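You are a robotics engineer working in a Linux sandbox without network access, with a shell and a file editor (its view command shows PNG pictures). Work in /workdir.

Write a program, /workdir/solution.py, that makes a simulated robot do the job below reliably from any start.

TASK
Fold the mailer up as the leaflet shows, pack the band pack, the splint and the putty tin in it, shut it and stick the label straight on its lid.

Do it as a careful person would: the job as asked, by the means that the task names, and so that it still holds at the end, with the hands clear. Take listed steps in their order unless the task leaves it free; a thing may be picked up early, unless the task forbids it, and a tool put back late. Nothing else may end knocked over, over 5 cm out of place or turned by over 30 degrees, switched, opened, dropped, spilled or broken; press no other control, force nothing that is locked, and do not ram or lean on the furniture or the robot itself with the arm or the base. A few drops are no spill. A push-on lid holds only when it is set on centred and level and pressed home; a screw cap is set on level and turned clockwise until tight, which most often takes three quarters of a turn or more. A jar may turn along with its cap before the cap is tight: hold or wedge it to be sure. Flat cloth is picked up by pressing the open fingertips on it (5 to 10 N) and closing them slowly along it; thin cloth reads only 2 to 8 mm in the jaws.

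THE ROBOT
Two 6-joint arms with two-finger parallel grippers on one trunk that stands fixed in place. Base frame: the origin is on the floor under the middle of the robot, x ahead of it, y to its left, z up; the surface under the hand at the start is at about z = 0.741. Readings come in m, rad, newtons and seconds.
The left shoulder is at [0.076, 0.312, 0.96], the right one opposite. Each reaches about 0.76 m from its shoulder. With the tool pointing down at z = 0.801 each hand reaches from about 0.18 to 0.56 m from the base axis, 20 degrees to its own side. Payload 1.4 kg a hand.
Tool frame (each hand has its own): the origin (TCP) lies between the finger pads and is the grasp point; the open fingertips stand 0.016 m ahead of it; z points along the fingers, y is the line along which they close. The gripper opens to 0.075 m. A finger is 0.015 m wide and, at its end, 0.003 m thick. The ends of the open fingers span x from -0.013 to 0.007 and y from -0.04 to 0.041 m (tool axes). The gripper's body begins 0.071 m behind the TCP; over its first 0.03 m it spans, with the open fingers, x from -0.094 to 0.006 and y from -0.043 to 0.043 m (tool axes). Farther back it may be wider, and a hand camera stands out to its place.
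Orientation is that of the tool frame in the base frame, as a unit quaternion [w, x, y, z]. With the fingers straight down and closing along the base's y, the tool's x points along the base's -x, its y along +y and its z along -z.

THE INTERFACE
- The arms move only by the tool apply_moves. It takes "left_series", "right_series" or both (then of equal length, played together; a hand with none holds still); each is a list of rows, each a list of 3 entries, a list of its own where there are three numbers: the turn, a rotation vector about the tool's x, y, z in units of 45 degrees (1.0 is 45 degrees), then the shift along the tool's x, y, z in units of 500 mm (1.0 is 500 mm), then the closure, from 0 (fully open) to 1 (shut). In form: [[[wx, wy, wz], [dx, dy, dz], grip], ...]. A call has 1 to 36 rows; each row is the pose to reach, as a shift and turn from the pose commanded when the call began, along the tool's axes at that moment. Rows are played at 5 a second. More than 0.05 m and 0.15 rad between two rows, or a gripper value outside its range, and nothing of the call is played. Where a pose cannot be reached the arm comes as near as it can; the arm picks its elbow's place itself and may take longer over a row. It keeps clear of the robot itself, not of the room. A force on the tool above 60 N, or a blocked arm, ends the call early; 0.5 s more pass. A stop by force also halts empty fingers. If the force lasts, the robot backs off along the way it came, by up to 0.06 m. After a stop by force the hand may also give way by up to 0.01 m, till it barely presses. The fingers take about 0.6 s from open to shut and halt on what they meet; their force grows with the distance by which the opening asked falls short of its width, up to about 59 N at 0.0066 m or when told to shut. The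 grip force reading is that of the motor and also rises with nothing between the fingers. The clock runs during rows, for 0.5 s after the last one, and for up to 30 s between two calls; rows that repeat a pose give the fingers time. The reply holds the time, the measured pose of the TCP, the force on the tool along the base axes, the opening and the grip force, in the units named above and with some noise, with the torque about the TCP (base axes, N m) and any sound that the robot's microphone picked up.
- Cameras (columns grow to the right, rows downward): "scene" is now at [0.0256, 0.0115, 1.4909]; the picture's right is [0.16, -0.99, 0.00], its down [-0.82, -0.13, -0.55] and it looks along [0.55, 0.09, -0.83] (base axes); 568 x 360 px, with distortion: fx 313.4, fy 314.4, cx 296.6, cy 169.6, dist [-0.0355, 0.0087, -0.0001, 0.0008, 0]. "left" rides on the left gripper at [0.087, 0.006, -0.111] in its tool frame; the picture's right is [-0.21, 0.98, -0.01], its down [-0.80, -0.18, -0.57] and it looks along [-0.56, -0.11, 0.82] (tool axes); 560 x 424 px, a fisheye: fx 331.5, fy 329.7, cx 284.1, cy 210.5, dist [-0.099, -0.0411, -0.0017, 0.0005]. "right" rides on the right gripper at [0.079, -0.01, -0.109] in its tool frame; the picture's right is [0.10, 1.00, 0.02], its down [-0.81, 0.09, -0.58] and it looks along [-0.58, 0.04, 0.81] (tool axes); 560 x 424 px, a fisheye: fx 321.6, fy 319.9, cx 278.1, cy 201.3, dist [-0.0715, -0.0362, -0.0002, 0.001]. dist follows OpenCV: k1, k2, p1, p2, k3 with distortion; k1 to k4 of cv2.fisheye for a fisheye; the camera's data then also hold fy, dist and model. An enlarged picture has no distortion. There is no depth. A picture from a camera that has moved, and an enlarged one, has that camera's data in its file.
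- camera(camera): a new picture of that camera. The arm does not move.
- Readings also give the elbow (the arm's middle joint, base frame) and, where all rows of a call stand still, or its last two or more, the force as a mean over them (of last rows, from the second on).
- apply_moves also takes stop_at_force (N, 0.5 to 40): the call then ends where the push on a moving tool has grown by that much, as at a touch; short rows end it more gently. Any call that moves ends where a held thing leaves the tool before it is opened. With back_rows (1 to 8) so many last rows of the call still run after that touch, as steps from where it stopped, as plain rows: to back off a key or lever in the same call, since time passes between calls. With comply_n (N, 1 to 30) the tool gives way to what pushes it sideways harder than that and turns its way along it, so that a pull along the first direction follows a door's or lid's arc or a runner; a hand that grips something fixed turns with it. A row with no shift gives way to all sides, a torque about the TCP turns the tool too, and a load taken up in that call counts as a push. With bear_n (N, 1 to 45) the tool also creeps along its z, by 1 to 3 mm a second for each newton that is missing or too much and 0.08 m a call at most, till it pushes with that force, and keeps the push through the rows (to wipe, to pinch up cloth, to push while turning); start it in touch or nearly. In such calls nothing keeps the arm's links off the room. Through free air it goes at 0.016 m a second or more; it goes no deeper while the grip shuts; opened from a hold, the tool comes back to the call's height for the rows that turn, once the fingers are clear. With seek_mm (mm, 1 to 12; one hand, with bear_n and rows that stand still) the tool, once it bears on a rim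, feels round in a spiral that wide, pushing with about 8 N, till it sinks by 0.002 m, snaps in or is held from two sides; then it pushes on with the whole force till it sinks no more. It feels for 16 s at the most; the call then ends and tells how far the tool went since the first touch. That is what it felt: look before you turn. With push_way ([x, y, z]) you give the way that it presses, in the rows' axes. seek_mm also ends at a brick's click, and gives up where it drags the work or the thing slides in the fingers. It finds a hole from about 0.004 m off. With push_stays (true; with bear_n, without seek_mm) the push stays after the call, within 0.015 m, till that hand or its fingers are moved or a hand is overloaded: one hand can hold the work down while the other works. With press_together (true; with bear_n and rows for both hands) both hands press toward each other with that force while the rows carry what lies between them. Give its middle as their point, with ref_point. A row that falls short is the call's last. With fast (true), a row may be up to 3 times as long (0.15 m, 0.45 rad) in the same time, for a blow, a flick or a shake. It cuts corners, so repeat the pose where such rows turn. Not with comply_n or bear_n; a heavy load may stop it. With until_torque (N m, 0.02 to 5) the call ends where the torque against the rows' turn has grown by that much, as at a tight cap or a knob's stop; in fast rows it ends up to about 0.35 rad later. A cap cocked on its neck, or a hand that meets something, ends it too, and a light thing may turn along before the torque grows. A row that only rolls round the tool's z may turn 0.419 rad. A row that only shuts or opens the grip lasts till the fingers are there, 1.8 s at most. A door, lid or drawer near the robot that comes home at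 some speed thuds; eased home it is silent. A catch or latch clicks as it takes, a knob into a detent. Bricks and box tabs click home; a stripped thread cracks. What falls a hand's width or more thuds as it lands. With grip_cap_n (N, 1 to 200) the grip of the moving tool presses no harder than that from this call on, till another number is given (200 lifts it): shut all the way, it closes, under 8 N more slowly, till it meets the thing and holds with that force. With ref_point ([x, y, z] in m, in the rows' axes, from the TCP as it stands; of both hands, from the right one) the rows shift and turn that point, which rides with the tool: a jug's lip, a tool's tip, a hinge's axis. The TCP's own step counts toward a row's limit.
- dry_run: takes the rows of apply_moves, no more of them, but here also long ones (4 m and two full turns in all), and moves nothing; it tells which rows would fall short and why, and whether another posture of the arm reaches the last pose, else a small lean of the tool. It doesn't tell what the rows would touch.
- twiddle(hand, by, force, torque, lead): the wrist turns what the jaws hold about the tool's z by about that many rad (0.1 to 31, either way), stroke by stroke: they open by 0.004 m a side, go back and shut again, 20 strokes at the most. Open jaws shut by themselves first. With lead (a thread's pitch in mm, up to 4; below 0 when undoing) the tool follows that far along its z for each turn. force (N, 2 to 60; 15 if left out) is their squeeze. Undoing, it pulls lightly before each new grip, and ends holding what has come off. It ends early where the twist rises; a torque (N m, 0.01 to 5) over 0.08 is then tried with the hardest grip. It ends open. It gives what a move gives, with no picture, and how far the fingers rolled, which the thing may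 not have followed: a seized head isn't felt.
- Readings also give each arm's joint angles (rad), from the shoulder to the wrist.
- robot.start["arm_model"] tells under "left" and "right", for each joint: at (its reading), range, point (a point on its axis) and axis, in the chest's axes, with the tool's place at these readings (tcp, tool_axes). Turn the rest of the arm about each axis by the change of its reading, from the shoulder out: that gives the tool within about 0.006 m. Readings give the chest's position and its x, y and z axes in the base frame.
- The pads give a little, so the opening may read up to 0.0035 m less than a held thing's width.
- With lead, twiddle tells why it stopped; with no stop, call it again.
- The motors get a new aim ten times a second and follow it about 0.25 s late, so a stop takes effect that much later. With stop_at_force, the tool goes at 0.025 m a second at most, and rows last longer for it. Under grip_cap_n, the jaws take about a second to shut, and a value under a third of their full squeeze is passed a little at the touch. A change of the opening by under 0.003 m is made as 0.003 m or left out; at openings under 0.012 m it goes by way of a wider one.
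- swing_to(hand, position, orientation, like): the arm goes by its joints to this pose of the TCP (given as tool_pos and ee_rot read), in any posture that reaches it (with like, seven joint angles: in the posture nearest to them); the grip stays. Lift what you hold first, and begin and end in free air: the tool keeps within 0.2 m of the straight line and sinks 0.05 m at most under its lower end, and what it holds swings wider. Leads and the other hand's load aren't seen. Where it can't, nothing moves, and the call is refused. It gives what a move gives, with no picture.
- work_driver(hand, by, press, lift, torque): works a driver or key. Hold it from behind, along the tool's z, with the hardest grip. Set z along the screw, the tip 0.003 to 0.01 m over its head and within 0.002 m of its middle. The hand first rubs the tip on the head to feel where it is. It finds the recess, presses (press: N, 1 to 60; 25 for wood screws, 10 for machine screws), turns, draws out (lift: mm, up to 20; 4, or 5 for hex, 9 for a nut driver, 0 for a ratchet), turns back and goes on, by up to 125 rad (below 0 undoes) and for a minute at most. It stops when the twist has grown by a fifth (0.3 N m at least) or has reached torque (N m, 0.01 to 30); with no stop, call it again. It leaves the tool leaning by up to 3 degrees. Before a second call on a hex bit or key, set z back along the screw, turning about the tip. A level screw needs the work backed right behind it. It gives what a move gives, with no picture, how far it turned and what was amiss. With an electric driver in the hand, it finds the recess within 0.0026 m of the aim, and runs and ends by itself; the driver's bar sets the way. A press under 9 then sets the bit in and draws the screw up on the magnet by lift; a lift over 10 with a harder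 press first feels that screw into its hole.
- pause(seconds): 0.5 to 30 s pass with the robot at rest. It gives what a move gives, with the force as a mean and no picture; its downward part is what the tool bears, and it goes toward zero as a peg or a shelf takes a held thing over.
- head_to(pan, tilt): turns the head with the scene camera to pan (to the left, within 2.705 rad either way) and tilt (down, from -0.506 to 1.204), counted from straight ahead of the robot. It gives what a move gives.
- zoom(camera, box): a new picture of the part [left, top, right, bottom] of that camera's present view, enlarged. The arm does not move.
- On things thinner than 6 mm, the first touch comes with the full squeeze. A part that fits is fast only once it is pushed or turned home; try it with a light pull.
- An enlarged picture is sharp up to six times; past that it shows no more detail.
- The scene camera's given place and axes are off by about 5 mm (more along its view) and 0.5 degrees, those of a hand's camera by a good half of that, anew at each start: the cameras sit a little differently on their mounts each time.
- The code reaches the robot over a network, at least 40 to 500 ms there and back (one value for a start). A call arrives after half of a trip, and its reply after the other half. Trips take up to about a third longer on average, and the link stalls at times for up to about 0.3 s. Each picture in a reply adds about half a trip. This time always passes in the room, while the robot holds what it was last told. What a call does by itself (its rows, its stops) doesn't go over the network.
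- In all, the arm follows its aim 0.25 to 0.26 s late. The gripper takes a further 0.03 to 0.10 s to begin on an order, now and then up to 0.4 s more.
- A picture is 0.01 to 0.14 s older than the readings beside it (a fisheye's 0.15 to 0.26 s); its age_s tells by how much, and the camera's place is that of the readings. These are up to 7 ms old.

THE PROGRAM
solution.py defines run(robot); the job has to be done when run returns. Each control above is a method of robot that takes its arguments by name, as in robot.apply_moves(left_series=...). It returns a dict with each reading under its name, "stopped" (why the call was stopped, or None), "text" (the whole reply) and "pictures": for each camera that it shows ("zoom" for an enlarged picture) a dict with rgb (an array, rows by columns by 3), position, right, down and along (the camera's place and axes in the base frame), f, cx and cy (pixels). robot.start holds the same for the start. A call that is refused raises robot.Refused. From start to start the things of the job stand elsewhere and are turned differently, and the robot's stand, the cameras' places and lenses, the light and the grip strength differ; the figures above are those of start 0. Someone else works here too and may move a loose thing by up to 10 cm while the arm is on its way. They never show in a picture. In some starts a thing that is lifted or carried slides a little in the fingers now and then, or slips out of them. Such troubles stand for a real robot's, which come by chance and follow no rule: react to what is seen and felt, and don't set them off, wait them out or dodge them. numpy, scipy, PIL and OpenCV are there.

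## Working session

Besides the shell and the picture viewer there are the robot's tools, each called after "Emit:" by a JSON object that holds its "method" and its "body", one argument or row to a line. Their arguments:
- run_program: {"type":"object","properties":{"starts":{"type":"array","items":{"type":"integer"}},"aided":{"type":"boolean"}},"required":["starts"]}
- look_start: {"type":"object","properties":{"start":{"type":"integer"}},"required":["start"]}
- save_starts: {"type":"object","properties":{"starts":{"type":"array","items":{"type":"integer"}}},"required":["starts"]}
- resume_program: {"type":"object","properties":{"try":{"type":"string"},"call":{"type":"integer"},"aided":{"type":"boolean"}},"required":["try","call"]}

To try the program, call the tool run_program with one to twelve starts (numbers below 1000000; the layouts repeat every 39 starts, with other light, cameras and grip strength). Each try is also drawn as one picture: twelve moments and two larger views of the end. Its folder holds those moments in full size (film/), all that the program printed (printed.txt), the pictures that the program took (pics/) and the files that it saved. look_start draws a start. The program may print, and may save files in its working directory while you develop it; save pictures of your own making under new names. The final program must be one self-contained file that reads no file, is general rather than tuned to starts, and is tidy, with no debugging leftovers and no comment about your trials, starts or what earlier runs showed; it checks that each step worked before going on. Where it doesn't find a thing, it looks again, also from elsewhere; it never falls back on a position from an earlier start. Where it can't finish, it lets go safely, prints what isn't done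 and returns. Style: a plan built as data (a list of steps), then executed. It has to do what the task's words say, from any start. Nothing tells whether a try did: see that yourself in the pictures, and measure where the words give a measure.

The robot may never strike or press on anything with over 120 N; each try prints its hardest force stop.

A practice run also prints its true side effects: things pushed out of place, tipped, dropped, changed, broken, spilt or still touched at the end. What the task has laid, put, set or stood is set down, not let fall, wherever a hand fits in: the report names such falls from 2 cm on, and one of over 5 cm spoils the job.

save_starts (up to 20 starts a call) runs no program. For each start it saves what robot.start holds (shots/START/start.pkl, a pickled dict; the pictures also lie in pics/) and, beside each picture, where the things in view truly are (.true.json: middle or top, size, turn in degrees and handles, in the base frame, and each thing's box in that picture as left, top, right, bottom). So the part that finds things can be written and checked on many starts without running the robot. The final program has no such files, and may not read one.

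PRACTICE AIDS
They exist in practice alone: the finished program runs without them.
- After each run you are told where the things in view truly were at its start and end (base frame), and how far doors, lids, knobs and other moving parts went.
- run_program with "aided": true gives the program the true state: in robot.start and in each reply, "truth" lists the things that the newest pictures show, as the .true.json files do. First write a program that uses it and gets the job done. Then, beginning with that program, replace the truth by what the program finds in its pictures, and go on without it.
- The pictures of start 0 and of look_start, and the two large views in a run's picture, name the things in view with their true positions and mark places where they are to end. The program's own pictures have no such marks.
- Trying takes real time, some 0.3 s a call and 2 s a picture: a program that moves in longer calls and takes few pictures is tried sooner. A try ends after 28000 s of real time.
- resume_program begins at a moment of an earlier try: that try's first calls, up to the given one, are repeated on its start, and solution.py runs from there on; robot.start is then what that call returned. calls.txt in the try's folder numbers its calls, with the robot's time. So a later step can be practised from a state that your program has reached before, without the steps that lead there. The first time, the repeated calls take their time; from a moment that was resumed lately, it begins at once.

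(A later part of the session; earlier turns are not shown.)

View /workdir/tmp/m.png

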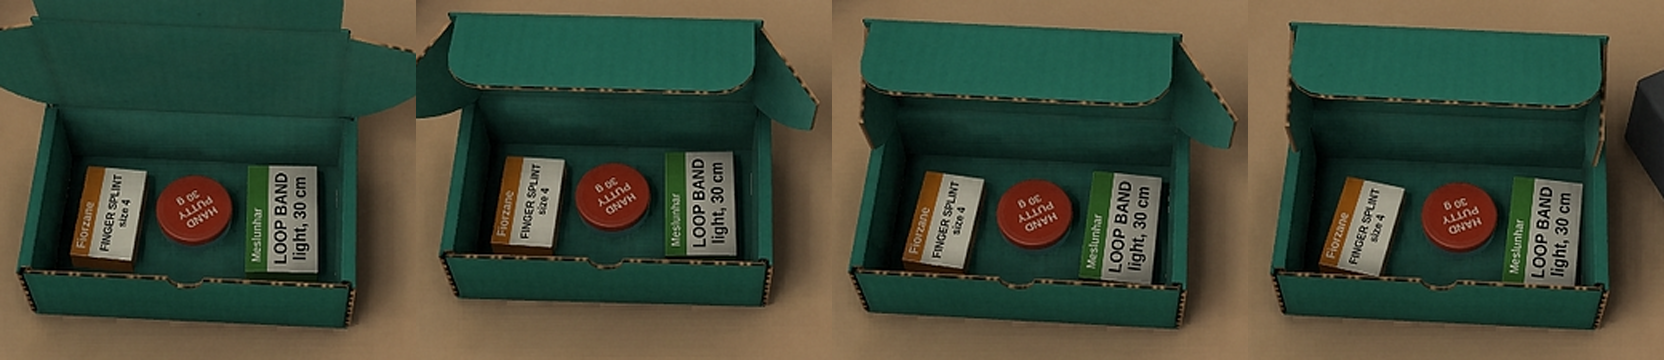

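```bash
cd /workdir && grep -n "def by_handle" -A16 src/fold.py; grep -n "def handle_of" -A8 src/fold.py; cat src/look.py
```

```text
32:def by_handle(hand, handle, angles, opening=0, along=20):
33-    """A stop that pinches a raised ear, or the standing front wall so far from its middle (mm), or is about to.
34-
35-    Fingers that are open wide can come at an ear more steeply than it stands.
36-    """
37-    if handle == "front":
38-        spot, ways = (SIDE[hand] * along, -98), 90 + SIDE[hand] * np.arange(-10, 61, 10)
39-        bends = np.minimum((88, 82), angles[handle] + 14)
40-    else:
41-        spot, ways = (side_of(handle) * 134, 88), 90 + side_of(handle) * np.arange(50, 131, 10)
42-        bends = np.clip((57, 69) if opening > 44 else (45, 57, 69), 42, max(42, angles[handle] + opening / 2 - 8) if opening else 90)
43-    return astride(handle, *spot, angles, bends, ways, closure=closure_for(opening), speed=0.05)
44-
45-
46-def tipping(hand, handle, crease, angles):
47-    """Stops that take the mailer by a handle and bend a crease whose far side stays on the table."""
48-    lying, last = ("floor", 15) if crease == PANELS[handle][0] else (crease, 2)
218:def handle_of(bench):
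219-    return "front" if bench.angles["front"] > 45 else max(BACK_EARS, key=bench.angles.get)
220-
221-
222-def begin_at_ear(bench, ears, stops_for):
223-    """Pins the back wall down and begins the best stroke that either hand can make at one of these ears."""
224-    found = []
225-    for ear, hand in product(ears, HANDS):
226-        beside = apply(bench.mailer, np.array([side_of(ear) * 172, 87, 0]) * MM)


# ---------------------------------------------------------------- looking

HEAD_POSES = ((0.05, 1.0), (0.5, 0.9), (-0.45, 0.9))


class Eyes:
    """The head camera, with what is known of the error in its given pose."""

    def __init__(self, rig):
        self.rig, self.correction, self.head, self.whole = rig, np.eye(4), None, None

    def corrected(self, reply, camera):
        view = View(reply["pictures"][camera])
        view.pose = view.given @ self.correction
        return view

    def turn(self, head):
        if head != self.head:
            self.head = head
            self.rig.note(self.rig.robot.head_to(pan=head[0], tilt=head[1]))
            self.rig.wait()
            self.overview()

    def overview(self):
        self.whole = self.corrected(self.rig.robot.camera(camera="scene"), "scene")
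        return self.whole

    def close_up(self, point, half_width, half_height):
        """An enlarged view that shows so many metres round a point."""
        whole = self.whole
        half = np.minimum(whole.focal * (half_width, half_height) / apply(inverse(whole.pose), point)[2], whole.size / 2 - 1)
        middle = np.clip(whole.project(point), half, whole.size - half)
        box = [int(v) for v in (*(middle - half), *(middle + half))]
        return self.corrected(self.rig.robot.zoom(camera="scene", box=box), "zoom")

    def search(self, what, find):
        """Calls find() with the head turned this way and that till it gives something."""
        for head in HEAD_POSES:
            self.turn(head)
            with contextlib.suppress(Trouble):
                if (found := find()) is not None:
                    return found
        raise Trouble(f"the {what} is not to be seen")


def find_blank(bench):
    """Finds the flat blank, and by its known shape the table's height and the head camera's tilt."""
    eyes = bench.eyes

    def find():
        eyes.correction = np.eye(4)
        fit = MailerFit(eyes.overview(), bench.mailer[2, 3])
        guess = fit.unpack(fit.locate(fit.state(bench.mailer, bench.angles), range(0, 360, 10)))[0]
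        view = eyes.close_up(apply(guess, HUB), 0.33, 0.26)
        x, agree = fit_outline(view, greenness(view.rgb),
                               lambda x: apply(about(view.given[:3, 3], (-x[4], -x[5], 0)) @ level(*x[:4]), BLANK_OUTLINE),
                               np.array([*guess[:3, 3], yaw_of(guess), 0, 0]), np.array([0.02, 0.02, 0.015, 0.05, 0.01, 0.01]),
                               (14, 8, 5, 3, 2))
        return (x, view) if agree[apply(level(*x[:4]), BLANK_OUTLINE[0])[:, 0] > IN_SIGHT].mean() > 0.7 else None

    x, view = eyes.search("mailer", find)
    bench.mailer = level(*x[:4])
    eyes.correction = inverse(view.given) @ about(view.given[:3, 3], (x[4], x[5], 0)) @ view.given
    eyes.whole.pose = eyes.whole.given @ eyes.correction
    bench.table_hue = table_hue(eyes.whole, x[2])
    bench.edge = near_edge(eyes.whole, x[2], bench.table_hue, x[:3])


def find_mailer(bench):
    """Measures the mailer's place and creases."""
    eyes, height = bench.eyes, bench.mailer[2, 3]
    middle, half = ((0, 0.025, 0.09), (0.25, 0.18)) if "right side" in bench.achieved else (HUB, (0.33, 0.26))
    guesses = [bench.seen] + [bench.angles] * (bench.angles != bench.seen)

    def find():
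        mailer = bench.mailer
        for turns in ((-30, -15, 0, 15, 30), range(0, 360, 15)):
            fit = MailerFit(eyes.close_up(apply(mailer, middle), *half), height, bench.locked_creases())
            mailer, angles, cover = fit.track(mailer, guesses, turns)
            if angles["lid"] > LOWERED and "right side" in bench.achieved:
                angles["lid"] = lid_angle(fit.view, mailer)
                angles["tuck"] = 100 if angles["lid"] > 60 else 72
            if cover > 0.86:
                return mailer, angles
            whole = MailerFit(eyes.overview(), height)
            mailer = whole.unpack(whole.locate(whole.state(mailer, bench.seen), [0]))[0]
        return (mailer, angles) if cover > 0.75 else None

    mailer, bench.seen = eyes.search("mailer", find)
    bench.shift(mailer)
    bench.angles = dict(bench.seen)


def item_near(bench, name, spot):
    """Measures a thing if it shows in a close view of a spot; else gives None."""
    height = bench.mailer[2, 3]
    for _ in range(2):
        view = bench.eyes.close_up(spot, 0.13, 0.1)
        spot = next(spot_item(view, name, height), None)
        if spot is None:
            break
        if view.inside(view.project(spot), 100):
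            on_card = panel_at(apply(inverse(bench.mailer), spot)) == 0
            if item := fit_item(view, name, spot, height + CARD * on_card, bench.table_hue):
                bench.put(name, item)
            return item
    return None


def find_item(bench, name):
    eyes, height = bench.eyes, bench.mailer[2, 3]

    def spots():
        if name in bench.items:
            yield bench.items[name].place[:3, 3]
        yield from spot_item(eyes.overview(), name, height)
        for y in (0.33, -0.33):
            yield from spot_item(eyes.close_up(np.array([0.45, y, height]), 0.37, 0.3), name, height)

    eyes.search(name, lambda: next(filter(None, (item_near(bench, name, spot) for spot in spots())), None))


def glance_at_items(bench):
    for name in loose_items(bench):
        with contextlib.suppress(Trouble):
            find_item(bench, name)


def hand_view(bench, hand):
    bench.rig.wait()
    arm, view = bench.arms[hand], View(bench.rig.robot.camera(camera=hand)["pictures"][hand])
    view.pose = arm.at @ arm.camera_mount()
    return view


def has_moved(bench, hand, name):
    """Whether the camera of a hand above a thing shows its print only somewhere else, which is then noted."""
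    item = bench.items[name]
    offsets = [apply(inverse(item.place), spot) * (1, 1, 0) for spot in spot_item(hand_view(bench, hand), name, item.place[2, 3])]
    if not offsets or any(np.all(np.abs(offset) < item.size / 2 + 8 * MM) for offset in offsets):
        return False
    bench.put(name, replace(item, place=item.place @ pose(None, min(offsets, key=np.linalg.norm))))
    return True


def find_label(bench):
    def find():
        guess = spot_label(bench.eyes.overview(), bench.mailer[2, 3], bench.table_hue)
        return None if guess is None else fit_label(bench.eyes.close_up(guess[:3, 3], 0.12, 0.1), guess)

    bench.label = bench.eyes.search("label", find)
    bench.things["feeder"] = box_points(bench.label @ FEEDER_FOOT, FEEDER)
    bench.things["glue"] = box_points(bench.label @ pose(None, (0, -0.04, -0.03)), np.array([0.15, 0.05, 0.045]))


def survey(bench, attempt):
    """Finds all that is on the table."""
    bench.step_back()
    find_blank(bench)
    find_label(bench)
    for name in ITEMS:
        find_item(bench, name)
    bench.eyes.turn(HEAD_POSES[0])
    bench.things["leaflet"] = standing_things(bench.eyes.whole, bench.mailer[2, 3],
                                              [*bench.things.values(), *(apply(bench.mailer, panel[3]) for panel in PANELS.values())])
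    bench.achieved.add("survey")


def viewpoints(bench, hand, count):
    """Tool poses, as unlike as can be, from which a hand's camera sees the flat blank."""
    looks = TURNS @ bench.arms[hand].mount[:3, 2]
    turns, looks = TURNS[looks[:, 2] < -0.65], looks[looks[:, 2] < -0.65]
    T = pose(turns, apply(bench.mailer, HUB / 2) + 0.12 * looks / looks[:, 2:] + bench.random.normal(0, 0.025, looks.shape) * (1, 1, 0.5))
    q, reach = solve_arm(hand, T)
    usable = (reach > 0.12) & (T[:, 2, 2] < -0.45) & (bench.room(hand).clearance(T, 0) > 0.035)
    if usable.sum() < count:
        raise Trouble(f"the {hand} hand cannot get over the blank")
    T, q = T[usable], q[usable]
    chosen = [np.argmin(np.linalg.norm(q - solve_arm(hand, PARKED[hand])[0], axis=1))]
    while len(chosen) < count:
        chosen.append(np.argmax(np.linalg.norm(q[:, None] - q[chosen], axis=2).min(1)))
    return T[chosen[:1] + sorted(chosen[1:], key=lambda k: q[k, 5])]


def camera_over_blank(view, mailer):
    """The true pose of a hand's camera that sees the flat blank, or None."""
    teal, red, outline = tealness(view.rgb), view.rgb[..., 0], apply(mailer, BLANK_OUTLINE)
    table = greenness(view.rgb) < -0.1 * red - 3
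    if table.mean() < 0.02:
        return None
    fingers = cv2.erode(((teal < 0.3) & (red < 0.5 * np.median(red[table]))).astype(np.uint8), np.ones((5, 5)))
    hidden = np.where(cv2.dilate(fingers, np.ones((11, 11))) > 0, np.float32(np.nan), np.float32(0))
    flanks, teal = outline[0] + np.multiply.outer((-7, 7), outline[1] - outline[0]), teal + hidden
    turns = np.stack(np.meshgrid(*[np.linspace(-8, 8, 9) * DEG] * 3), -1).reshape(-1, 3)
    view.pose = max(view.pose @ pose(rot(turns)), key=lambda T: np.nansum(-np.diff(sample(teal, view.project(flanks, T)), axis=0)))
    place, agreeing = fit_camera(view, greenness(view.rgb) + hidden, outline, (0.04, 0.015), (24, 16, 10, 6, 4, 3))
    return place if agreeing > 110 else None


def calibrate(bench, attempt, hand):
    """Learns how a hand's true pose differs from the read one, from its camera's views of the flat blank."""
    arm, mailer, seen = bench.arms[hand], bench.mailer, []

    def misses(x):
        q, cameras = (np.array(part) for part in zip(*seen))
        errors = Arm.USUAL + x * Arm.SPREAD
        off = inverse(cameras @ inverse(arm.camera_mount(errors))) @ arm.true_at(q, gravity_torques(hand, q), errors)
        return np.concatenate([off[:, :3, 3].ravel() / 0.0008, rotvec(off[:, :3, :3]).ravel() / 0.004, x])

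    arm.errors = Arm.USUAL
    for T in viewpoints(bench, hand, 10):
        bench.travel(hand, T, 0)
        if (camera := camera_over_blank(hand_view(bench, hand), mailer)) is not None:
            seen.append((solve_arm(hand, arm.read)[0], camera))
            fit = least_squares(misses, np.zeros(len(Arm.USUAL)), loss="soft_l1", f_scale=2)
            arm.errors = Arm.USUAL + fit.x * Arm.SPREAD
    bench.step_back()
    find_mailer(bench)
    if len(seen) >= 7 and np.percentile(np.abs(fit.fun), 85) < 2.5 + attempt and gap(mailer, bench.mailer)[0] < 2 * MM:
        bench.achieved.add(f"{hand} hand")
```

```bash
cd /workdir && cat src/label.py; cat src/blank.py | head -50; grep -h STUCK runs/150_*/log.txt
```

```text
# ---------------------------------------------------------------- the label
# Its frame: origin in its middle, x along its long side, y from the edge that overhangs the feeder to the far one.

LABEL_SEAT = pose(None, LID_TOP + 8 * MM * EX)


def corner_grasp(frame, point, slope, roll=0, opening=0, back=0, **more):
    """A stop with the fingers on both faces of the label's near right corner, which is at a point (mm) of a frame.

    Where the wrist needs it, the tool is a little steeper and less rolled.
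    """
    skews = np.arange(-52, 69, 8)
    flat = np.array([axes(z, s * np.cross(EZ, z)) for s in (1, -1) for z in rot(np.outer(skews, EZ) * DEG) @ EY])
    easings = np.array([(steeper, less * roll) for steeper in (0, 7, 14) for less in (0, 0.5, 1)])
    turns = np.vstack([rot(-EX * (slope + steeper) * DEG) @ rot(EY * (roll - less) * DEG) @ flat for steeper, less in easings])
    poses = frame @ pose(turns, np.array(point) * MM - turns @ TIP) @ pose(None, -back * MM * EZ)
    costs = np.add.outer(np.sum((easings / 12) ** 2, 1), np.tile((skews / 30) ** 2, 2)).ravel()
    return Stop(poses, costs, SHUT, closure=closure_for(opening), without=("feeder", "glue", "lid"),
                grasps=np.resize(np.arange(len(flat)), len(turns)), **more)


def label_peeling(frame):
    """Stops that take the label's overhanging corner and peel it off the feeder, its outer edge first."""
    return ([corner_grasp(frame, (42, -34, 0), 6, 0, *jaws) for jaws in ((30, 45), (30, 0), (0, 0))]
            + [corner_grasp(frame, (42, -33, high), 20, roll, force=pull * EZ, speed=0.02)
               for high, roll, pull in ((6, 0, 2.5), (8, -6, 4), (10, -12, 4))]
            + [corner_grasp(frame, (42, -30, high), 20, roll) for high, roll in ((60, -8), (100, 0))])


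def label_laying():
    """Stops that lay the hanging label on the lid, its far edge first, and draw the fingers out from under it."""
    return [corner_grasp(LABEL_SEAT, *station, speed=0.03, swing=90) for station in (
        ((42, -11, 85), 32, 16), ((42, -11, 57), 32, 16), ((42, -23, 42), 32, 10), ((42, -29, 27), 32, 5),
        ((42, -32, 11), 32, 0), ((42, -28, 17), 32, 0, 14), ((62, -48, 29), 32, 0, 14))]


def label_pressing():
    """Stops that press the label on, spot by spot, with the shut fingertips."""
    spots = [(x, y) for row, y in enumerate((29, 0, -25)) for x in (-31, 0, 33)[::1 if row % 2 else -1]]
    return [touch(LABEL_SEAT[:3, 3] / MM + (x, y, high), EZ, near(2, (-0.3, 0.2, -1), 35), force=-press * EZ,
                  angles=SHUT, without=("lid",)) for x, y in spots for high, press in ((16, 0), (1, 0), (0, 7), (0, 7), (16, 0))]


def plan_labelling(bench):
    peeling = label_peeling(inverse(bench.mailer) @ bench.label)
    stroke = bench.plan("right", peeling + label_laying())
    return stroke[:len(peeling)], stroke[len(peeling):], bench.plan("right", label_pressing())


def is_labelled(bench):
    """Whether the label lies straight on the lid, all of it."""
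    find_mailer(bench)
    top = apply(bench.mailer, LID_TOP)
    view = bench.eyes.close_up(top, 0.15, 0.1)
    yaws = yaw_of(bench.mailer) / DEG + np.arange(-30, 31, 3)
    label = fit_label(view, best_rectangle(view, whiteness(view, bench.table_hue), top, 0.1, LABEL, yaws)[0])
    if label is None:
        return False
    label = inverse(bench.mailer) @ label
    return abs(yaw_of(label)) < 8 * DEG and np.all(np.abs(apply(label, rim_of(LABEL)[0]))[:, :2] < (0.093, 0.063))


def stick_label(bench, attempt):
    """The left hand keeps the lid down, which the glue would else draw open."""
    if attempt and is_labelled(bench):
        bench.achieved.add("label")
        return
    feeder = bench.label
    find_label(bench)
    if gap(feeder, bench.label)[0] > 0.11:
        bench.label = feeder
        raise Trouble("the label is no longer on its feeder")
    peeling, laying, pressing = plan_labelling(bench)
    bench.play(bench.begin(peeling)[:1])
    bench.home_in("right", peeling.poses[1])
    bench.rig.grip("right", 1)
    bench.play(peeling[3:])
    bench.hold([(-74, y) for y in (-20, 0)], laying, pressing, press=6, height=66)
    bench.play(laying[:1])
    bench.home_in("right", laying.poses[0])
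    bench.play(laying[1:-2])
    bench.rig.wait(2)
    bench.play(laying[-2:-1])
    bench.play(laying[-1:])
    bench.play(bench.begin(pressing))
    bench.step_back()
    if is_labelled(bench):
        bench.achieved.add("label")

# ---------------------------------------------------------------- the mailer
# Its frame: origin under the middle of its floor, x to its right, y toward its lid, z up.

CARD = 3 * MM
HUB = np.array([0, 58, 0]) * MM  # the middle of the flat blank


def _both_sides(half):
    return half + [(-x, y) for x, y in reversed(half) if x]


def _panels():
    """name: (parent, point on the crease, axis that folds it up, outline), for the flat blank in mm."""
    ear = [(100, 65), (153.5, 65), (157, 68.5), (157, 106), (132.5, 119.5), (100, 122)]
    panels = {
        "floor": (None, (0, 0), (1, 0), _both_sides([(103.2, -61.5), (103.2, 61.5)])),
        "front": ("floor", (0, -61.5), (-1, 0),
                  _both_sides([(0, -114), (7.5, -117), (10.5, -124.5), (100, -124.5), (100, -61.5)])),
        "back": ("floor", (0, 61.5), (1, 0), _both_sides([(100, 61.5), (100, 124.5)])),
        "lid": ("back", (0, 124.5), (1, 0), _both_sides([(92.2, 124.5), (92.2, 244)])),
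        "tuck": ("lid", (0, 244), (1, 0),
                 _both_sides([(87.3, 244), (87.3, 278), (84.5, 289), (76.5, 297), (65.5, 300)])),
    }
    side = {
        "front ear": ("front", 100, [(x, -y) for x, y in reversed(ear)]),
        "back ear": ("back", 100, ear),
        "outer": ("floor", 103.2, [(103.2, -61.5), (166.4, -62.3), (166.4, 62.3), (103.2, 61.5)]),
        "top": ("outer", 166.4, [(166.4, -58), (173.1, -58), (173.1, 58), (166.4, 58)]),
        "inner": ("top", 173.1, [(173.1, -58), (233.7, -55.5), (233.7, 55.5), (173.1, 58)]),
        "wing": ("lid", 92.2, [(92.2, 126.5), (99, 127), (110, 131.5), (128, 148), (145.7, 176.5),
                               (145.7, 217.5), (92.2, 236.5)]),
    }
    for hand, s in (("left", -1), ("right", 1)):
        for name, (parent, crease, outline) in side.items():
            panels[f"{hand} {name}"] = (f"{hand} {parent}" if parent in side else parent, (s * crease, 0),
                                        (0, -s), [(s * x, y) for x, y in outline[::s]])
    return {name: (parent, np.array([*point, 1.5]) * MM, np.array([*axis, 0.0]),
                   np.array([(x, y, 1.5) for x, y in outline]) * MM)
            for name, (parent, point, axis, outline) in panels.items()}


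PANELS = _panels()
LID_PANELS = ("lid", "tuck", "left wing", "right wing")


def folded(angles):
    """For each panel, the motion that takes it from the flat blank to where these creases (degrees) put it.

    Under "lying", another panel than the floor may be named that stays flat on the table.
  STUCK [15 2 60] yaw 0.0 tilt 2 lid 91.0
  STUCK [14 -2 71] yaw 0.0 tilt 2 lid 91.0
  STUCK [11 2 55] yaw -3.0 tilt 2 lid 91.0
  STUCK [16 4 59] yaw -3.0 tilt 2 lid 91.1
  STUCK [17 3 60] yaw -3.0 tilt 2 lid 91.0
  STUCK [15 3 56] yaw -5.0 tilt 2 lid 91.0
  STUCK [13 3 53] yaw -2.0 tilt 2 lid 91.0
```

```bash
cd /workdir && cp -r src old/src_150 && cat > exp/l4.py <<'E'
def tell(b,tag):
    shot(b,(0,20,130),.13);T=TRUE_ANGLES
    log(f" {tag}: tip{b.tip('left')} F{b.mailer[:3,:3].T@b.arms['left'].force} o{b.arms['left'].opening*1e3:.0f} box{b.mailer[:3,:3].T@(np.array(TRUTH['mailer']['centre'])-b.mailer[:3,3])*1e3} #{NOW[1]}",*(SHORT[n]+' %.1f'%T[n]+'?'*(n not in FRESH) for n in ('lid','tuck','back') if n in T))
def go(b):
    UNTIL.append('shut the lid');b.attempts.clear();execute(b,PLAN)
    log(b.angles['lid'],b.angles['tuck']);tell(b,'before')
    st=b.plan('left',lid_lowering('left',b.angles));b.begin(st);tell(b,'above')
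    for i in range(1,5):
        b.play(st[i:i+1]);T=inverse(b.mailer)@st.poses[i]
        tell(b,'%.0f/%.0f f%.1f'%(st.stops[i].angles['lid'],st.stops[i].angles['tuck'],np.linalg.norm(st.stops[i].force))+f" want{apply(T,TIP)*1e3} z{T[:3,2]*100} x{T[:3,0]*100}")
        b.rig.robot.camera(camera='left')
    b.settle(st[:5],3);tell(b,'settled')
E
sh r.sh 150_start279 460 l4
```

```text
(no output)
```

Emit:
{"method": "resume_program", "body": {
  "try": "150_start279",
  "call": 460,
  "aided": true
}}

```text
start 279: the program ran to its end; ended at 1305 s after 99 calls; force stops 0; side effects: kit box flap is still touched; picture: runs/151_start279/film.png
truly, at the start (base frame, m): mailer middle [0.417, 0.023, 0.732], turned -132.0 degrees; band pack middle [0.52, 0.394, 0.74], turned -135.0 degrees; mailer inside top [0.42, 0.02, 0.734], turned -132.0 degrees; splint middle [0.449, -0.295, 0.74], turned 82.0 degrees; putty tin middle [0.624, 0.264, 0.74], turned -108.0 degrees; label middle [0.619, -0.255, 0.806], turned -116.0 degrees; mailer right wall top middle [0.304, -0.104, 0.732], turned to 0.0 degrees (shut 90.0, open 0.0); mailer right inner wall middle [0.281, -0.129, 0.732], turned to 0.0 degrees (shut 90.0, open 0.0); mailer right outer wall middle [0.327, -0.078, 0.732], turned to 0.0 degrees (shut 90.0, open 0.0); mailer right back ear middle [0.401, -0.133, 0.732], turned to 0.0 degrees (shut 90.0, open 0.0); mailer right front ear middle [0.264, -0.011, 0.732], turned to -0.0 degrees (shut 90.0, open 0.0); mailer right lid wing middle [0.479, -0.187, 0.732], turned to 0.0 degrees (shut 90.0, open 0.0); mailer back wall middle [0.487, -0.039, 0.732], turned to -0.0 degrees (shut 90.0, open 0.0); mailer front wall middle [0.348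, 0.085, 0.732], turned to 0.0 degrees (shut 90.0, open 0.0); mailer lid middle [0.555, -0.1, 0.732], turned to -0.0 degrees (shut 90.0, open 0.0); mailer tuck flap middle [0.62, -0.159, 0.732], turned to -0.0 degrees (shut 90.0, open 0.0)
truly, at the end (base frame, m): mailer middle [0.417, 0.054, 0.732], turned -92.0 degrees; band pack middle [0.425, -0.012, 0.743], turned 178.0 degrees; mailer inside top [0.421, 0.054, 0.734], turned -92.0 degrees; splint middle [0.418, 0.111, 0.743], turned -7.0 degrees; putty tin middle [0.423, 0.05, 0.743], turned -110.0 degrees; label middle [0.619, -0.255, 0.806], turned -116.0 degrees; mailer tuck flap middle [0.417, 0.054, 0.889], turned to 114.0 degrees (shut 90.0, open 0.0); mailer lid middle [0.457, 0.053, 0.852], turned to 18.1 degrees (shut 90.0, open 0.0); mailer left lid wing middle [0.439, 0.146, 0.845], turned to 88.9 degrees (shut 90.0, open 0.0); mailer left wall top middle [0.421, 0.154, 0.796], turned to 81.5 degrees (shut 90.0, open 0.0); mailer right lid wing middle [0.431, -0.039, 0.845], turned to 87.9 degrees (shut 90.0, open 0.0); mailer back wall middle [0.478, 0.052, 0.764], turned to 91.2 degrees (shut 90.0, open 0.0); mailer left inner wall middle [0.421, 0.151, 0.765], turned to 97.8 degrees (shut 90.0, open 0.0); mailer left outer wall middle [0.421, 0.158, 0.764], turned to 89.6 degrees (shut 90.0, open 0.0); mailer front wall middle [0.355, 0.057, 0.763], turned to 89.4 degrees (shut 90.0, open 0.0); mailer right wall top middle [0.413, -0.046, 0.796], turned to 81.5 degrees (shut 90.0, open 0.0)
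truly, parts that move: mailer right wall top turns from 90 (shut) to 0 (open) degrees: 0 at the start, 0 to 81.5 on the way, 81.5 at the end; mailer right inner wall turns from 90 (shut) to 0 (open) degrees: 0 at the start, 0 to 109.9 on the way, 97.8 at the end; mailer right outer wall turns from 90 (shut) to 0 (open) degrees: 0 at the start, 0 to 92.4 on the way, 89.6 at the end; mailer right back ear turns from 90 (shut) to 0 (open) degrees: 0 at the start, -31.1 to 144.1 on the way, 89.6 at the end; mailer right front ear turns from 90 (shut) to 0 (open) degrees: -0 at the start, -20.7 to 146.2 on the way, 89.5 at the end; mailer right lid wing turns from 90 (shut) to 0 (open) degrees: 0 at the start, -1.4 to 149.8 on the way, 87.9 at the end; mailer back wall turns from 90 (shut) to 0 (open) degrees: -0 at the start, -0.4 to 148.6 on the way, 91.2 at the end; mailer front wall turns from 90 (shut) to 0 (open) degrees: 0 at the start, 0 to 145.4 on the way, 89.4 at the end
```

```bash
cd /workdir; grep -vE "MOVED (band|splint|putty)|not at|lag" runs/151_start279/log.txt | cut -c1-170 | tail -32
```

```text
STEP [1088s #468] bend the tuck flap (0) cpu 2
   MOVED mailer [1100s] [15 4 0] 4 
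   MOVED mailer [1110s] [-7 -3 0] -3 
  SEEN [1118s] [422 41 731] -96 err[0 -5] 0.0 c[95] 1s | lid=7 tuck=29 Lw=48 Rw=48
STEP [1118s #478] bend the tuck flap (1) cpu 3
why: reach 2 of 12
  why z [8 4 -0] x [4 -8 0] table/trunk 128 other 136 {'lid': -6, 'left wing': -11}
   MOVED mailer [1130s] [9 2 0] 1 
   MOVED mailer [1140s] [-4 0 0] 0 
  SEEN [1148s] [426 43 731] -96 err[0 -5] -0.7 c[97] 0s | lid=7 tuck=40 Lw=48 Rw=47
STEP [1148s #488] fold the tuck flap (0) cpu 4
   MOVED mailer [1160s] [13 -1 0] -1 
  SEEN [1177s] [440 42 731] -96 err[1 -5] -0.2 c[97] 1s | lid=7 tuck=72 Lw=49 Rw=47
STEP [1177s #498] fold the left wing (0) cpu 6
  DRAG 2 to [410 40 731] -90, got to [410 40 731] -90
  SEEN [1197s] [412 42 731] -90 err[1 -4] 0.1 c[97] 0s | lid=5 tuck=71 Lw=48 Rw=47
  SEEN [1242s] [413 40 731] -91 err[0 -5] -0.7 c[97] 1s | lid=3 tuck=72 Lw=89 Rw=47
STEP [1242s #523] fold the right wing (0) cpu 9
   MOVED mailer [1287s] [0 9 0] -2 trying>step_back>travel>follow
  SEEN [1287s] [417 50 731] -93 err[0 -4] -0.7 c[97] 1s | lid=3 tuck=73 Lw=89 Rw=89
END [1287s #540] real 329 cpu 11
2.9155110480241904 72.71650953276264
 before: tip[-393 -165 254] F[1 -2 -2] o0 box[-4 -1 1] #541 lid 2.4? tuck 71.3 B 90.1?
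 above: tip[-17 51 228] F[0 -8 -3] o52 box[-4 -1 1] #543 lid 2.6 tuck 71.3 B 90.1
 3/73 f0.0 want[-20 51 194] z[74 -14 -65] x[-67 -15 -73]: tip[-20 49 194] F[-1 -0 1] o49 box[-4 -1 1] #545 lid 4.9 tuck 71.3 B 90.1
 6/87 f1.6 want[-20 41 184] z[64 -16 -75] x[-77 -13 -63]: tip[-20 39 183] F[-1 -2 2] o46 box[-4 -1 1] #547 lid 10.2 tuck 82.6 B 90.9
 8/102 f3.2 want[-20 33 174] z[64 -16 -75] x[-77 -13 -63]: tip[-20 34 176] F[1 1 4] o41 box[-4 -1 1] #549 lid 12.3 tuck 98.8 B 91.0
 11/116 f4.0 want[-20 28 163] z[53 -18 -83] x[-85 -11 -52]: tip[-20 27 168] F[-0 2 6] o34 box[-4 -1 1] #551 lid 15.1 tuck 111.2 B 91.2
 settled: tip[-20 23 165] F[-0 1 4] o34 box[-4 -1 1] #555 lid 18.1 tuck 114.0 B 91.2
```

```bash
cd /workdir && ls runs/151_start279/pics | grep png | tail -12 | tr '\n' ' '; python3 - <<E
import glob,cv2,numpy as np
k=lambda f:int(f.split('/')[-1].split('_')[0])
Z=sorted(glob.glob('runs/151_start279/pics/*zoom.png'),key=k)[-5:-1];L=sorted(glob.glob('runs/151_start279/pics/*left.png'),key=k)[-4:]
cv2.imwrite('tmp/m.png',np.vstack([np.hstack([cv2.resize(cv2.imread(f),(420,h)) for f in F]) for F,h in ((Z,280),(L,318))]))
E
```

```text
602_zoom.png 603_zoom.png 605_zoom.png 607_zoom.png 608_left.png 610_zoom.png 611_left.png 613_zoom.png 614_left.png 616_zoom.png 617_left.png 621_zoom.png 
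```

View /workdir/tmp/m.png

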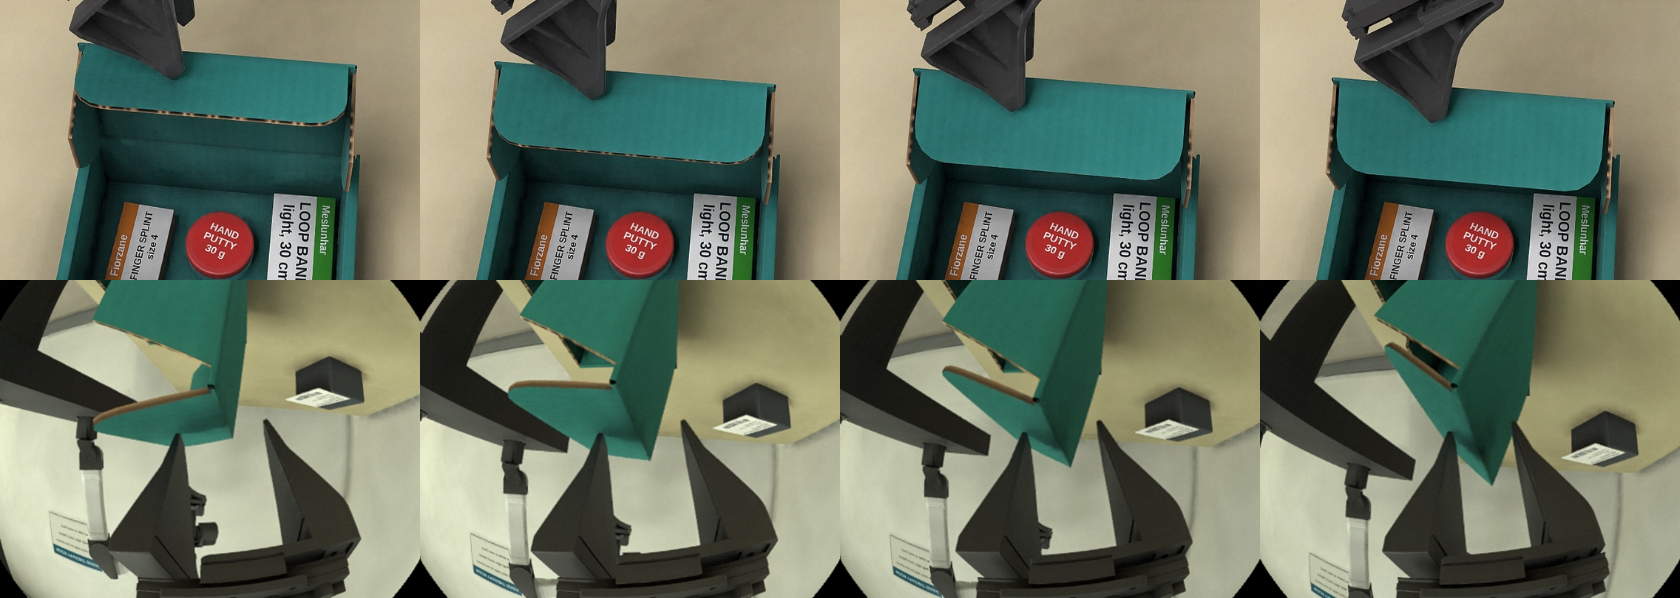

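```bash
cd /workdir && python3 - <<'E'
import sys;sys.path.insert(0,'tools')
from ed import *
sub('src/fold.py','bends = np.minimum((88, 82), angles[handle] + 14)','bends = np.clip((88, 82), min(88, angles[handle]), angles[handle] + 14)')
sub('src/work.py','''            away = [pose(None, 0.025 * EZ) @ T]
            if hand in self.clamps:
                self.clamps.remove(hand)
                away = [(goal, closure_for(44)) for goal in (T, T, T, T @ DRAWN_BACK)]
''','''            lift = pose(None, 0.022 * EZ)
            away = [lift @ T]
            if hand in self.clamps:
                self.clamps.remove(hand)
                away = [(goal, closure_for(44)) for goal in (T, T, T, T @ DRAWN_BACK, lift @ T @ DRAWN_BACK)]
''')
cut('src/shut.py','def bend_tuck','def lid_lowering','''def work_flap(bench, stroke):
    clamp_front(bench, stroke)
    work_flaps(bench, stroke)


def bend_tuck(bench, attempt):
    work_flap(bench, bench.plan_either(lambda hand: flap_bending(hand, "tuck", bench.angles, 86, 45, 3)))


def fold_tuck(bench, attempt):
    work_flap(bench, bench.plan_either(lambda hand: flap_nipping(hand, "tuck", bench.angles, 140, 75, 5)))


def fold_wing(bench, attempt, hand):
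    work_flap(bench, bench.plan(hand, flap_nipping(hand, f"{hand} wing", bench.angles, 156, 95, 3.2)))


''')
sub('src/shut.py','''    rolling = np.linspace((lid, tuck, 12), (lid + 8, 116, 0), 4)
''','''    gives = np.clip(0.8 * (90 - tuck), 8, 22)  # how far the lid tips under the finger
    rolling = zip(lid + gives * np.array([0, 0.65, 0.9, 1]), np.linspace(tuck, 116, 4), (12, 9, 6, 0))
''','min(lid + 14, 62)','min(lid + gives + 6, 62)',
'''    bench.settle(stroke[:5], 3)
''','''    bench.settle(stroke[:5], 3)
    if bench.short_of(stroke[:5])[2] < -8 * MM:
        bench.play(stroke[3::-1])
        raise Trouble("the tuck flap has not come between the fingers")
''')
sub('src/plan.py','crease("tuck"), 30, 25','crease("tuck"), 37, 30')
E
cat tools/ed.py; sed -n 55,85p src/shut.py; cat f.sh fs.sh; grep -n "LOWERED =" src/*.py; grep -n "^LABEL =" src/*.py; sh b.sh && sh f.sh 0 5 && sh fs.sh 0 5
```

```text
def sub(f,*pairs):
    f='/workdir/'+(f if '/' in f else 'src/'+f);s=open(f).read()
    for a,b in zip(pairs[::2],pairs[1::2]):
        assert a in s,(f,a);s=s.replace(a,b)
    open(f,'w').write(s)
def cut(f,a,b,new):
    f='/workdir/'+(f if '/' in f else 'src/'+f);s=open(f).read();i=s.index(a);j=s.index(b,i) if b else len(s);open(f,'w').write(s[:i]+new+s[j:])


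def bend_wings(bench, attempt):
    """Bends both wings at once: their twists on the box then cancel."""
    work_flaps(bench, *(bench.plan(hand, flap_bending(hand, f"{hand} wing", bench.angles, 90, 48, 2)) for hand in HANDS))


def work_flap(bench, stroke):
    clamp_front(bench, stroke)
    work_flaps(bench, stroke)


def bend_tuck(bench, attempt):
    work_flap(bench, bench.plan_either(lambda hand: flap_bending(hand, "tuck", bench.angles, 86, 45, 3)))


def fold_tuck(bench, attempt):
    work_flap(bench, bench.plan_either(lambda hand: flap_nipping(hand, "tuck", bench.angles, 140, 75, 5)))


def fold_wing(bench, attempt, hand):
    work_flap(bench, bench.plan(hand, flap_nipping(hand, f"{hand} wing", bench.angles, 156, 95, 3.2)))


def lid_lowering(hand, angles):
    """Stops that roll the tuck over with one finger, nip it toward the lid and lower both till it is behind the front wall.

    That finger then swings up and out over the wall, while the other stays on the lid and presses it home.
    """
    def stop(lid, tuck, push=(0, 0), wider=0, upright=0, high=0):
        then, lean = {**angles, "lid": lid, "tuck": tuck}, max(lid - 24, -12)
# kinematic stand-in on some layouts, two at a time; logs in tmp/f<start>/log.txt
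cd /workdir; cp solution.py tmp/solution_f.py; export S=solution_f; echo "$@" | tr ' ' '\n' | OMP_NUM_THREADS=1 OPENBLAS_NUM_THREADS=1 xargs -P2 -I{} sh -c 'D=/workdir/tmp/f{} timeout 500 python3 tools/fake.py {} > tmp/f{}.out 2>&1'
# summary of stand-in logs
for n in "$@"; do f=/workdir/tmp/f$n/log.txt; echo "$n: s$(grep -c SLIDE $f) d$(grep -c DRAG $f) c$(grep -c CARRY $f) $(grep END $f | cut -d' ' -f2,7) $(awk '/^STEP/{s=$4"-"$6$7} /not at/{c[s]++} END{for(k in c) printf "%s:%d ",k,c[k]}' $f) $(grep -E 'PRINT|CRASH' $f | grep -v 'Not done' | cut -c7-130 | sed 's/Could not //; s/ of its stroke//' | uniq | head -2 | tr '\n' '|')"; done
src/sight.py:96:LOWERED = 36  # the angle from which the lid hides its flaps
src/survey.py:15:LABEL = np.array([110, 92, 0]) * MM
0: s0 d1 c3 [1102s 66 crease-frontwall:2  Done.|
5: s0 d7 c5 [1237s 125 lift-lid(0):2 stand-backwall:15 lock-rightside:1  stand the back wall up: the left hand has no free way @begin>travel>route.|Done.|
```

```bash
cd /workdir && (sh f.sh 7 13 18 20 23 27 36 38 > /dev/null 2>&1 &) ; ls shots | head -50 | tr '\n' ' '; python3 - <<E
import json,glob
f=glob.glob('shots/0/pics/*scene*.true.json')[0]
d=json.load(open(f))
for t in (d if isinstance(d,list) else d.get('things',d)):
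    if not t['name'].startswith('mailer ') or 'inside' in t['name']: print(t)
E
ls tmp/*leaf* ; python3 - <<E
import cv2
im=cv2.imread('/workdir/runs/150_start309/film.png');print(im.shape);cv2.imwrite('/workdir/tmp/m.png',im[-im.shape[0]*2//5:])
E
```

```text
0 1 10 11 12 13 14 15 16 17 18 19 2 20 21 22 23 24 25 26 27 28 29 3 30 31 32 33 34 35 36 37 38 39 4 5 6 7 8 9 {'name': 'mailer', 'centre': [0.407, -0.007, 0.742], 'size': [0.206, 0.123, 0.003], 'yaw': -87.0, 'tilt': 0, 'foot_top_z': [0.741, 0.744], 'box': [289, 185, 370, 235]}
{'name': 'band pack', 'centre': [0.591, 0.289, 0.75], 'size': [0.079, 0.046, 0.018], 'yaw': 86.0, 'tilt': 0, 'foot_top_z': [0.741, 0.758], 'box': [225, 129, 255, 148]}
{'name': 'mailer inside', 'top': [0.411, -0.006, 0.744], 'size': [0.162, 0.096], 'yaw': -87.0}
{'name': 'splint', 'centre': [0.506, 0.372, 0.75], 'size': [0.069, 0.041, 0.019], 'yaw': -136.0, 'tilt': 0, 'foot_top_z': [0.741, 0.76], 'box': [193, 145, 217, 170]}
{'name': 'putty tin', 'centre': [0.495, -0.28, 0.751], 'size': [0.052, 0.052, 0.019], 'yaw': 84.0, 'tilt': 0, 'foot_top_z': [0.741, 0.76], 'box': [433, 184, 445, 203]}
{'name': 'label', 'centre': [0.784, -0.195, 0.816], 'size': [0.11, 0.092, 0.0], 'yaw': -46.0, 'tilt': 0, 'foot_top_z': [0.815, 0.817], 'box': [405, 82, 414, 88]}
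tmp/leaf.png
(1000, 1280, 3)
```

View /workdir/tmp/m.png

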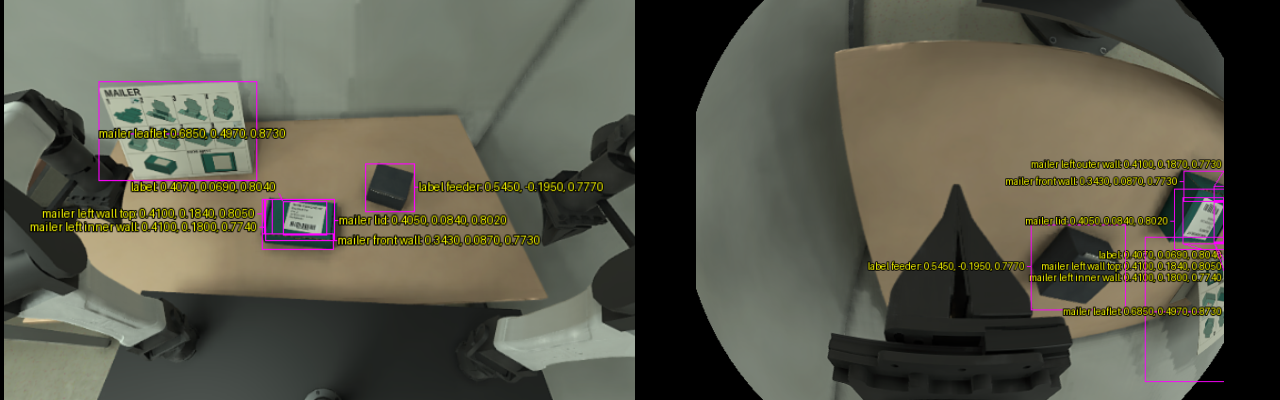

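```bash
cd /workdir && python3 - <<E
import cv2
im=cv2.imread('tmp/leaf.png');print(im.shape);s=900/im.shape[1];cv2.imwrite('/workdir/tmp/m.png',cv2.resize(im,None,fx=s,fy=s,interpolation=cv2.INTER_AREA))
E
```

```text
(720, 990, 3)
```

View /workdir/tmp/m.png

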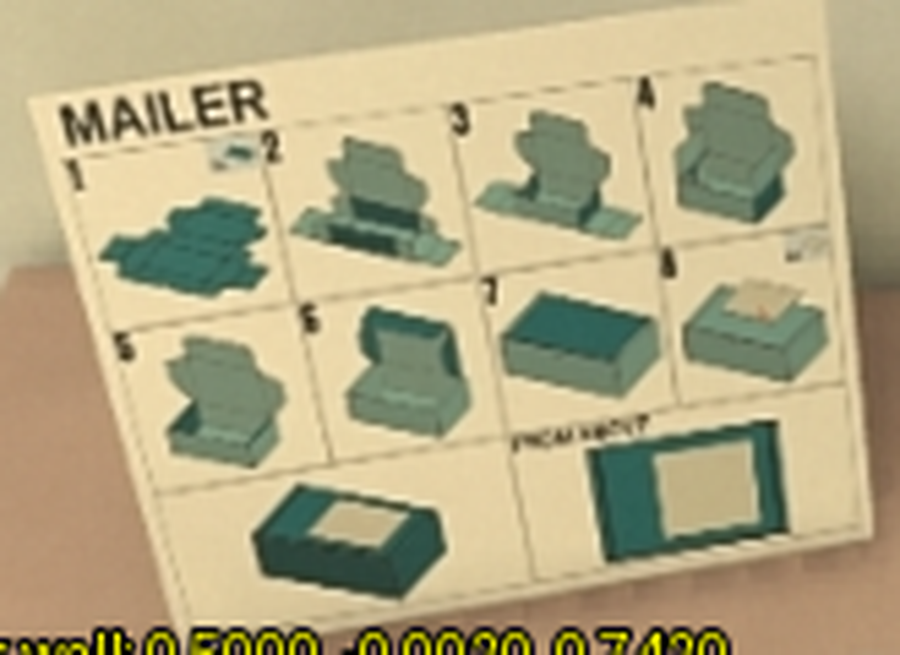

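```bash
cd /workdir && sleep 200; cp solution.py tmp/solution_dev.py; cat > exp/leaf.py <<'E'
def run(robot):
    b=Bench(Rig(robot));survey(b,0);p=b.things['leaflet'];c=np.median(p,0);c[2]=b.mailer[2,3]+.13
    b.eyes.turn((0.5,0.75));v=b.eyes.close_up(c,.24,.2);cv2.imwrite('leaf.png',np.uint8(v.rgb[...,::-1]))
E
sh b.sh leaf; sh fs.sh 7 13 18 20 23 27 36 38
```

```text
7: s0 d4 c3 [1138s 68 bend-tuckflap:1 pack-puttytin:2  Done.|
13: s0 d5 c4 [1174s 74 lift-lid(0):2  Done.|
18: s0 d8 c4 [1227s 70 lift-lid(0):10 lock-rightside:17 bend-lid'swings:2  Done.|
20: s0 d4 c4 [1146s 78 crease-frontwall:4 lock-rightside:1  Done.|
23: s0 d3 c4 [1128s 66 lift-lid(0):2  Done.|
27: s0 d3 c5   
36: s0 d1 c1   
38: s0 d5 c5 [1141s 70 lift-lid(0):1 turn-theright:4  Done.|
```

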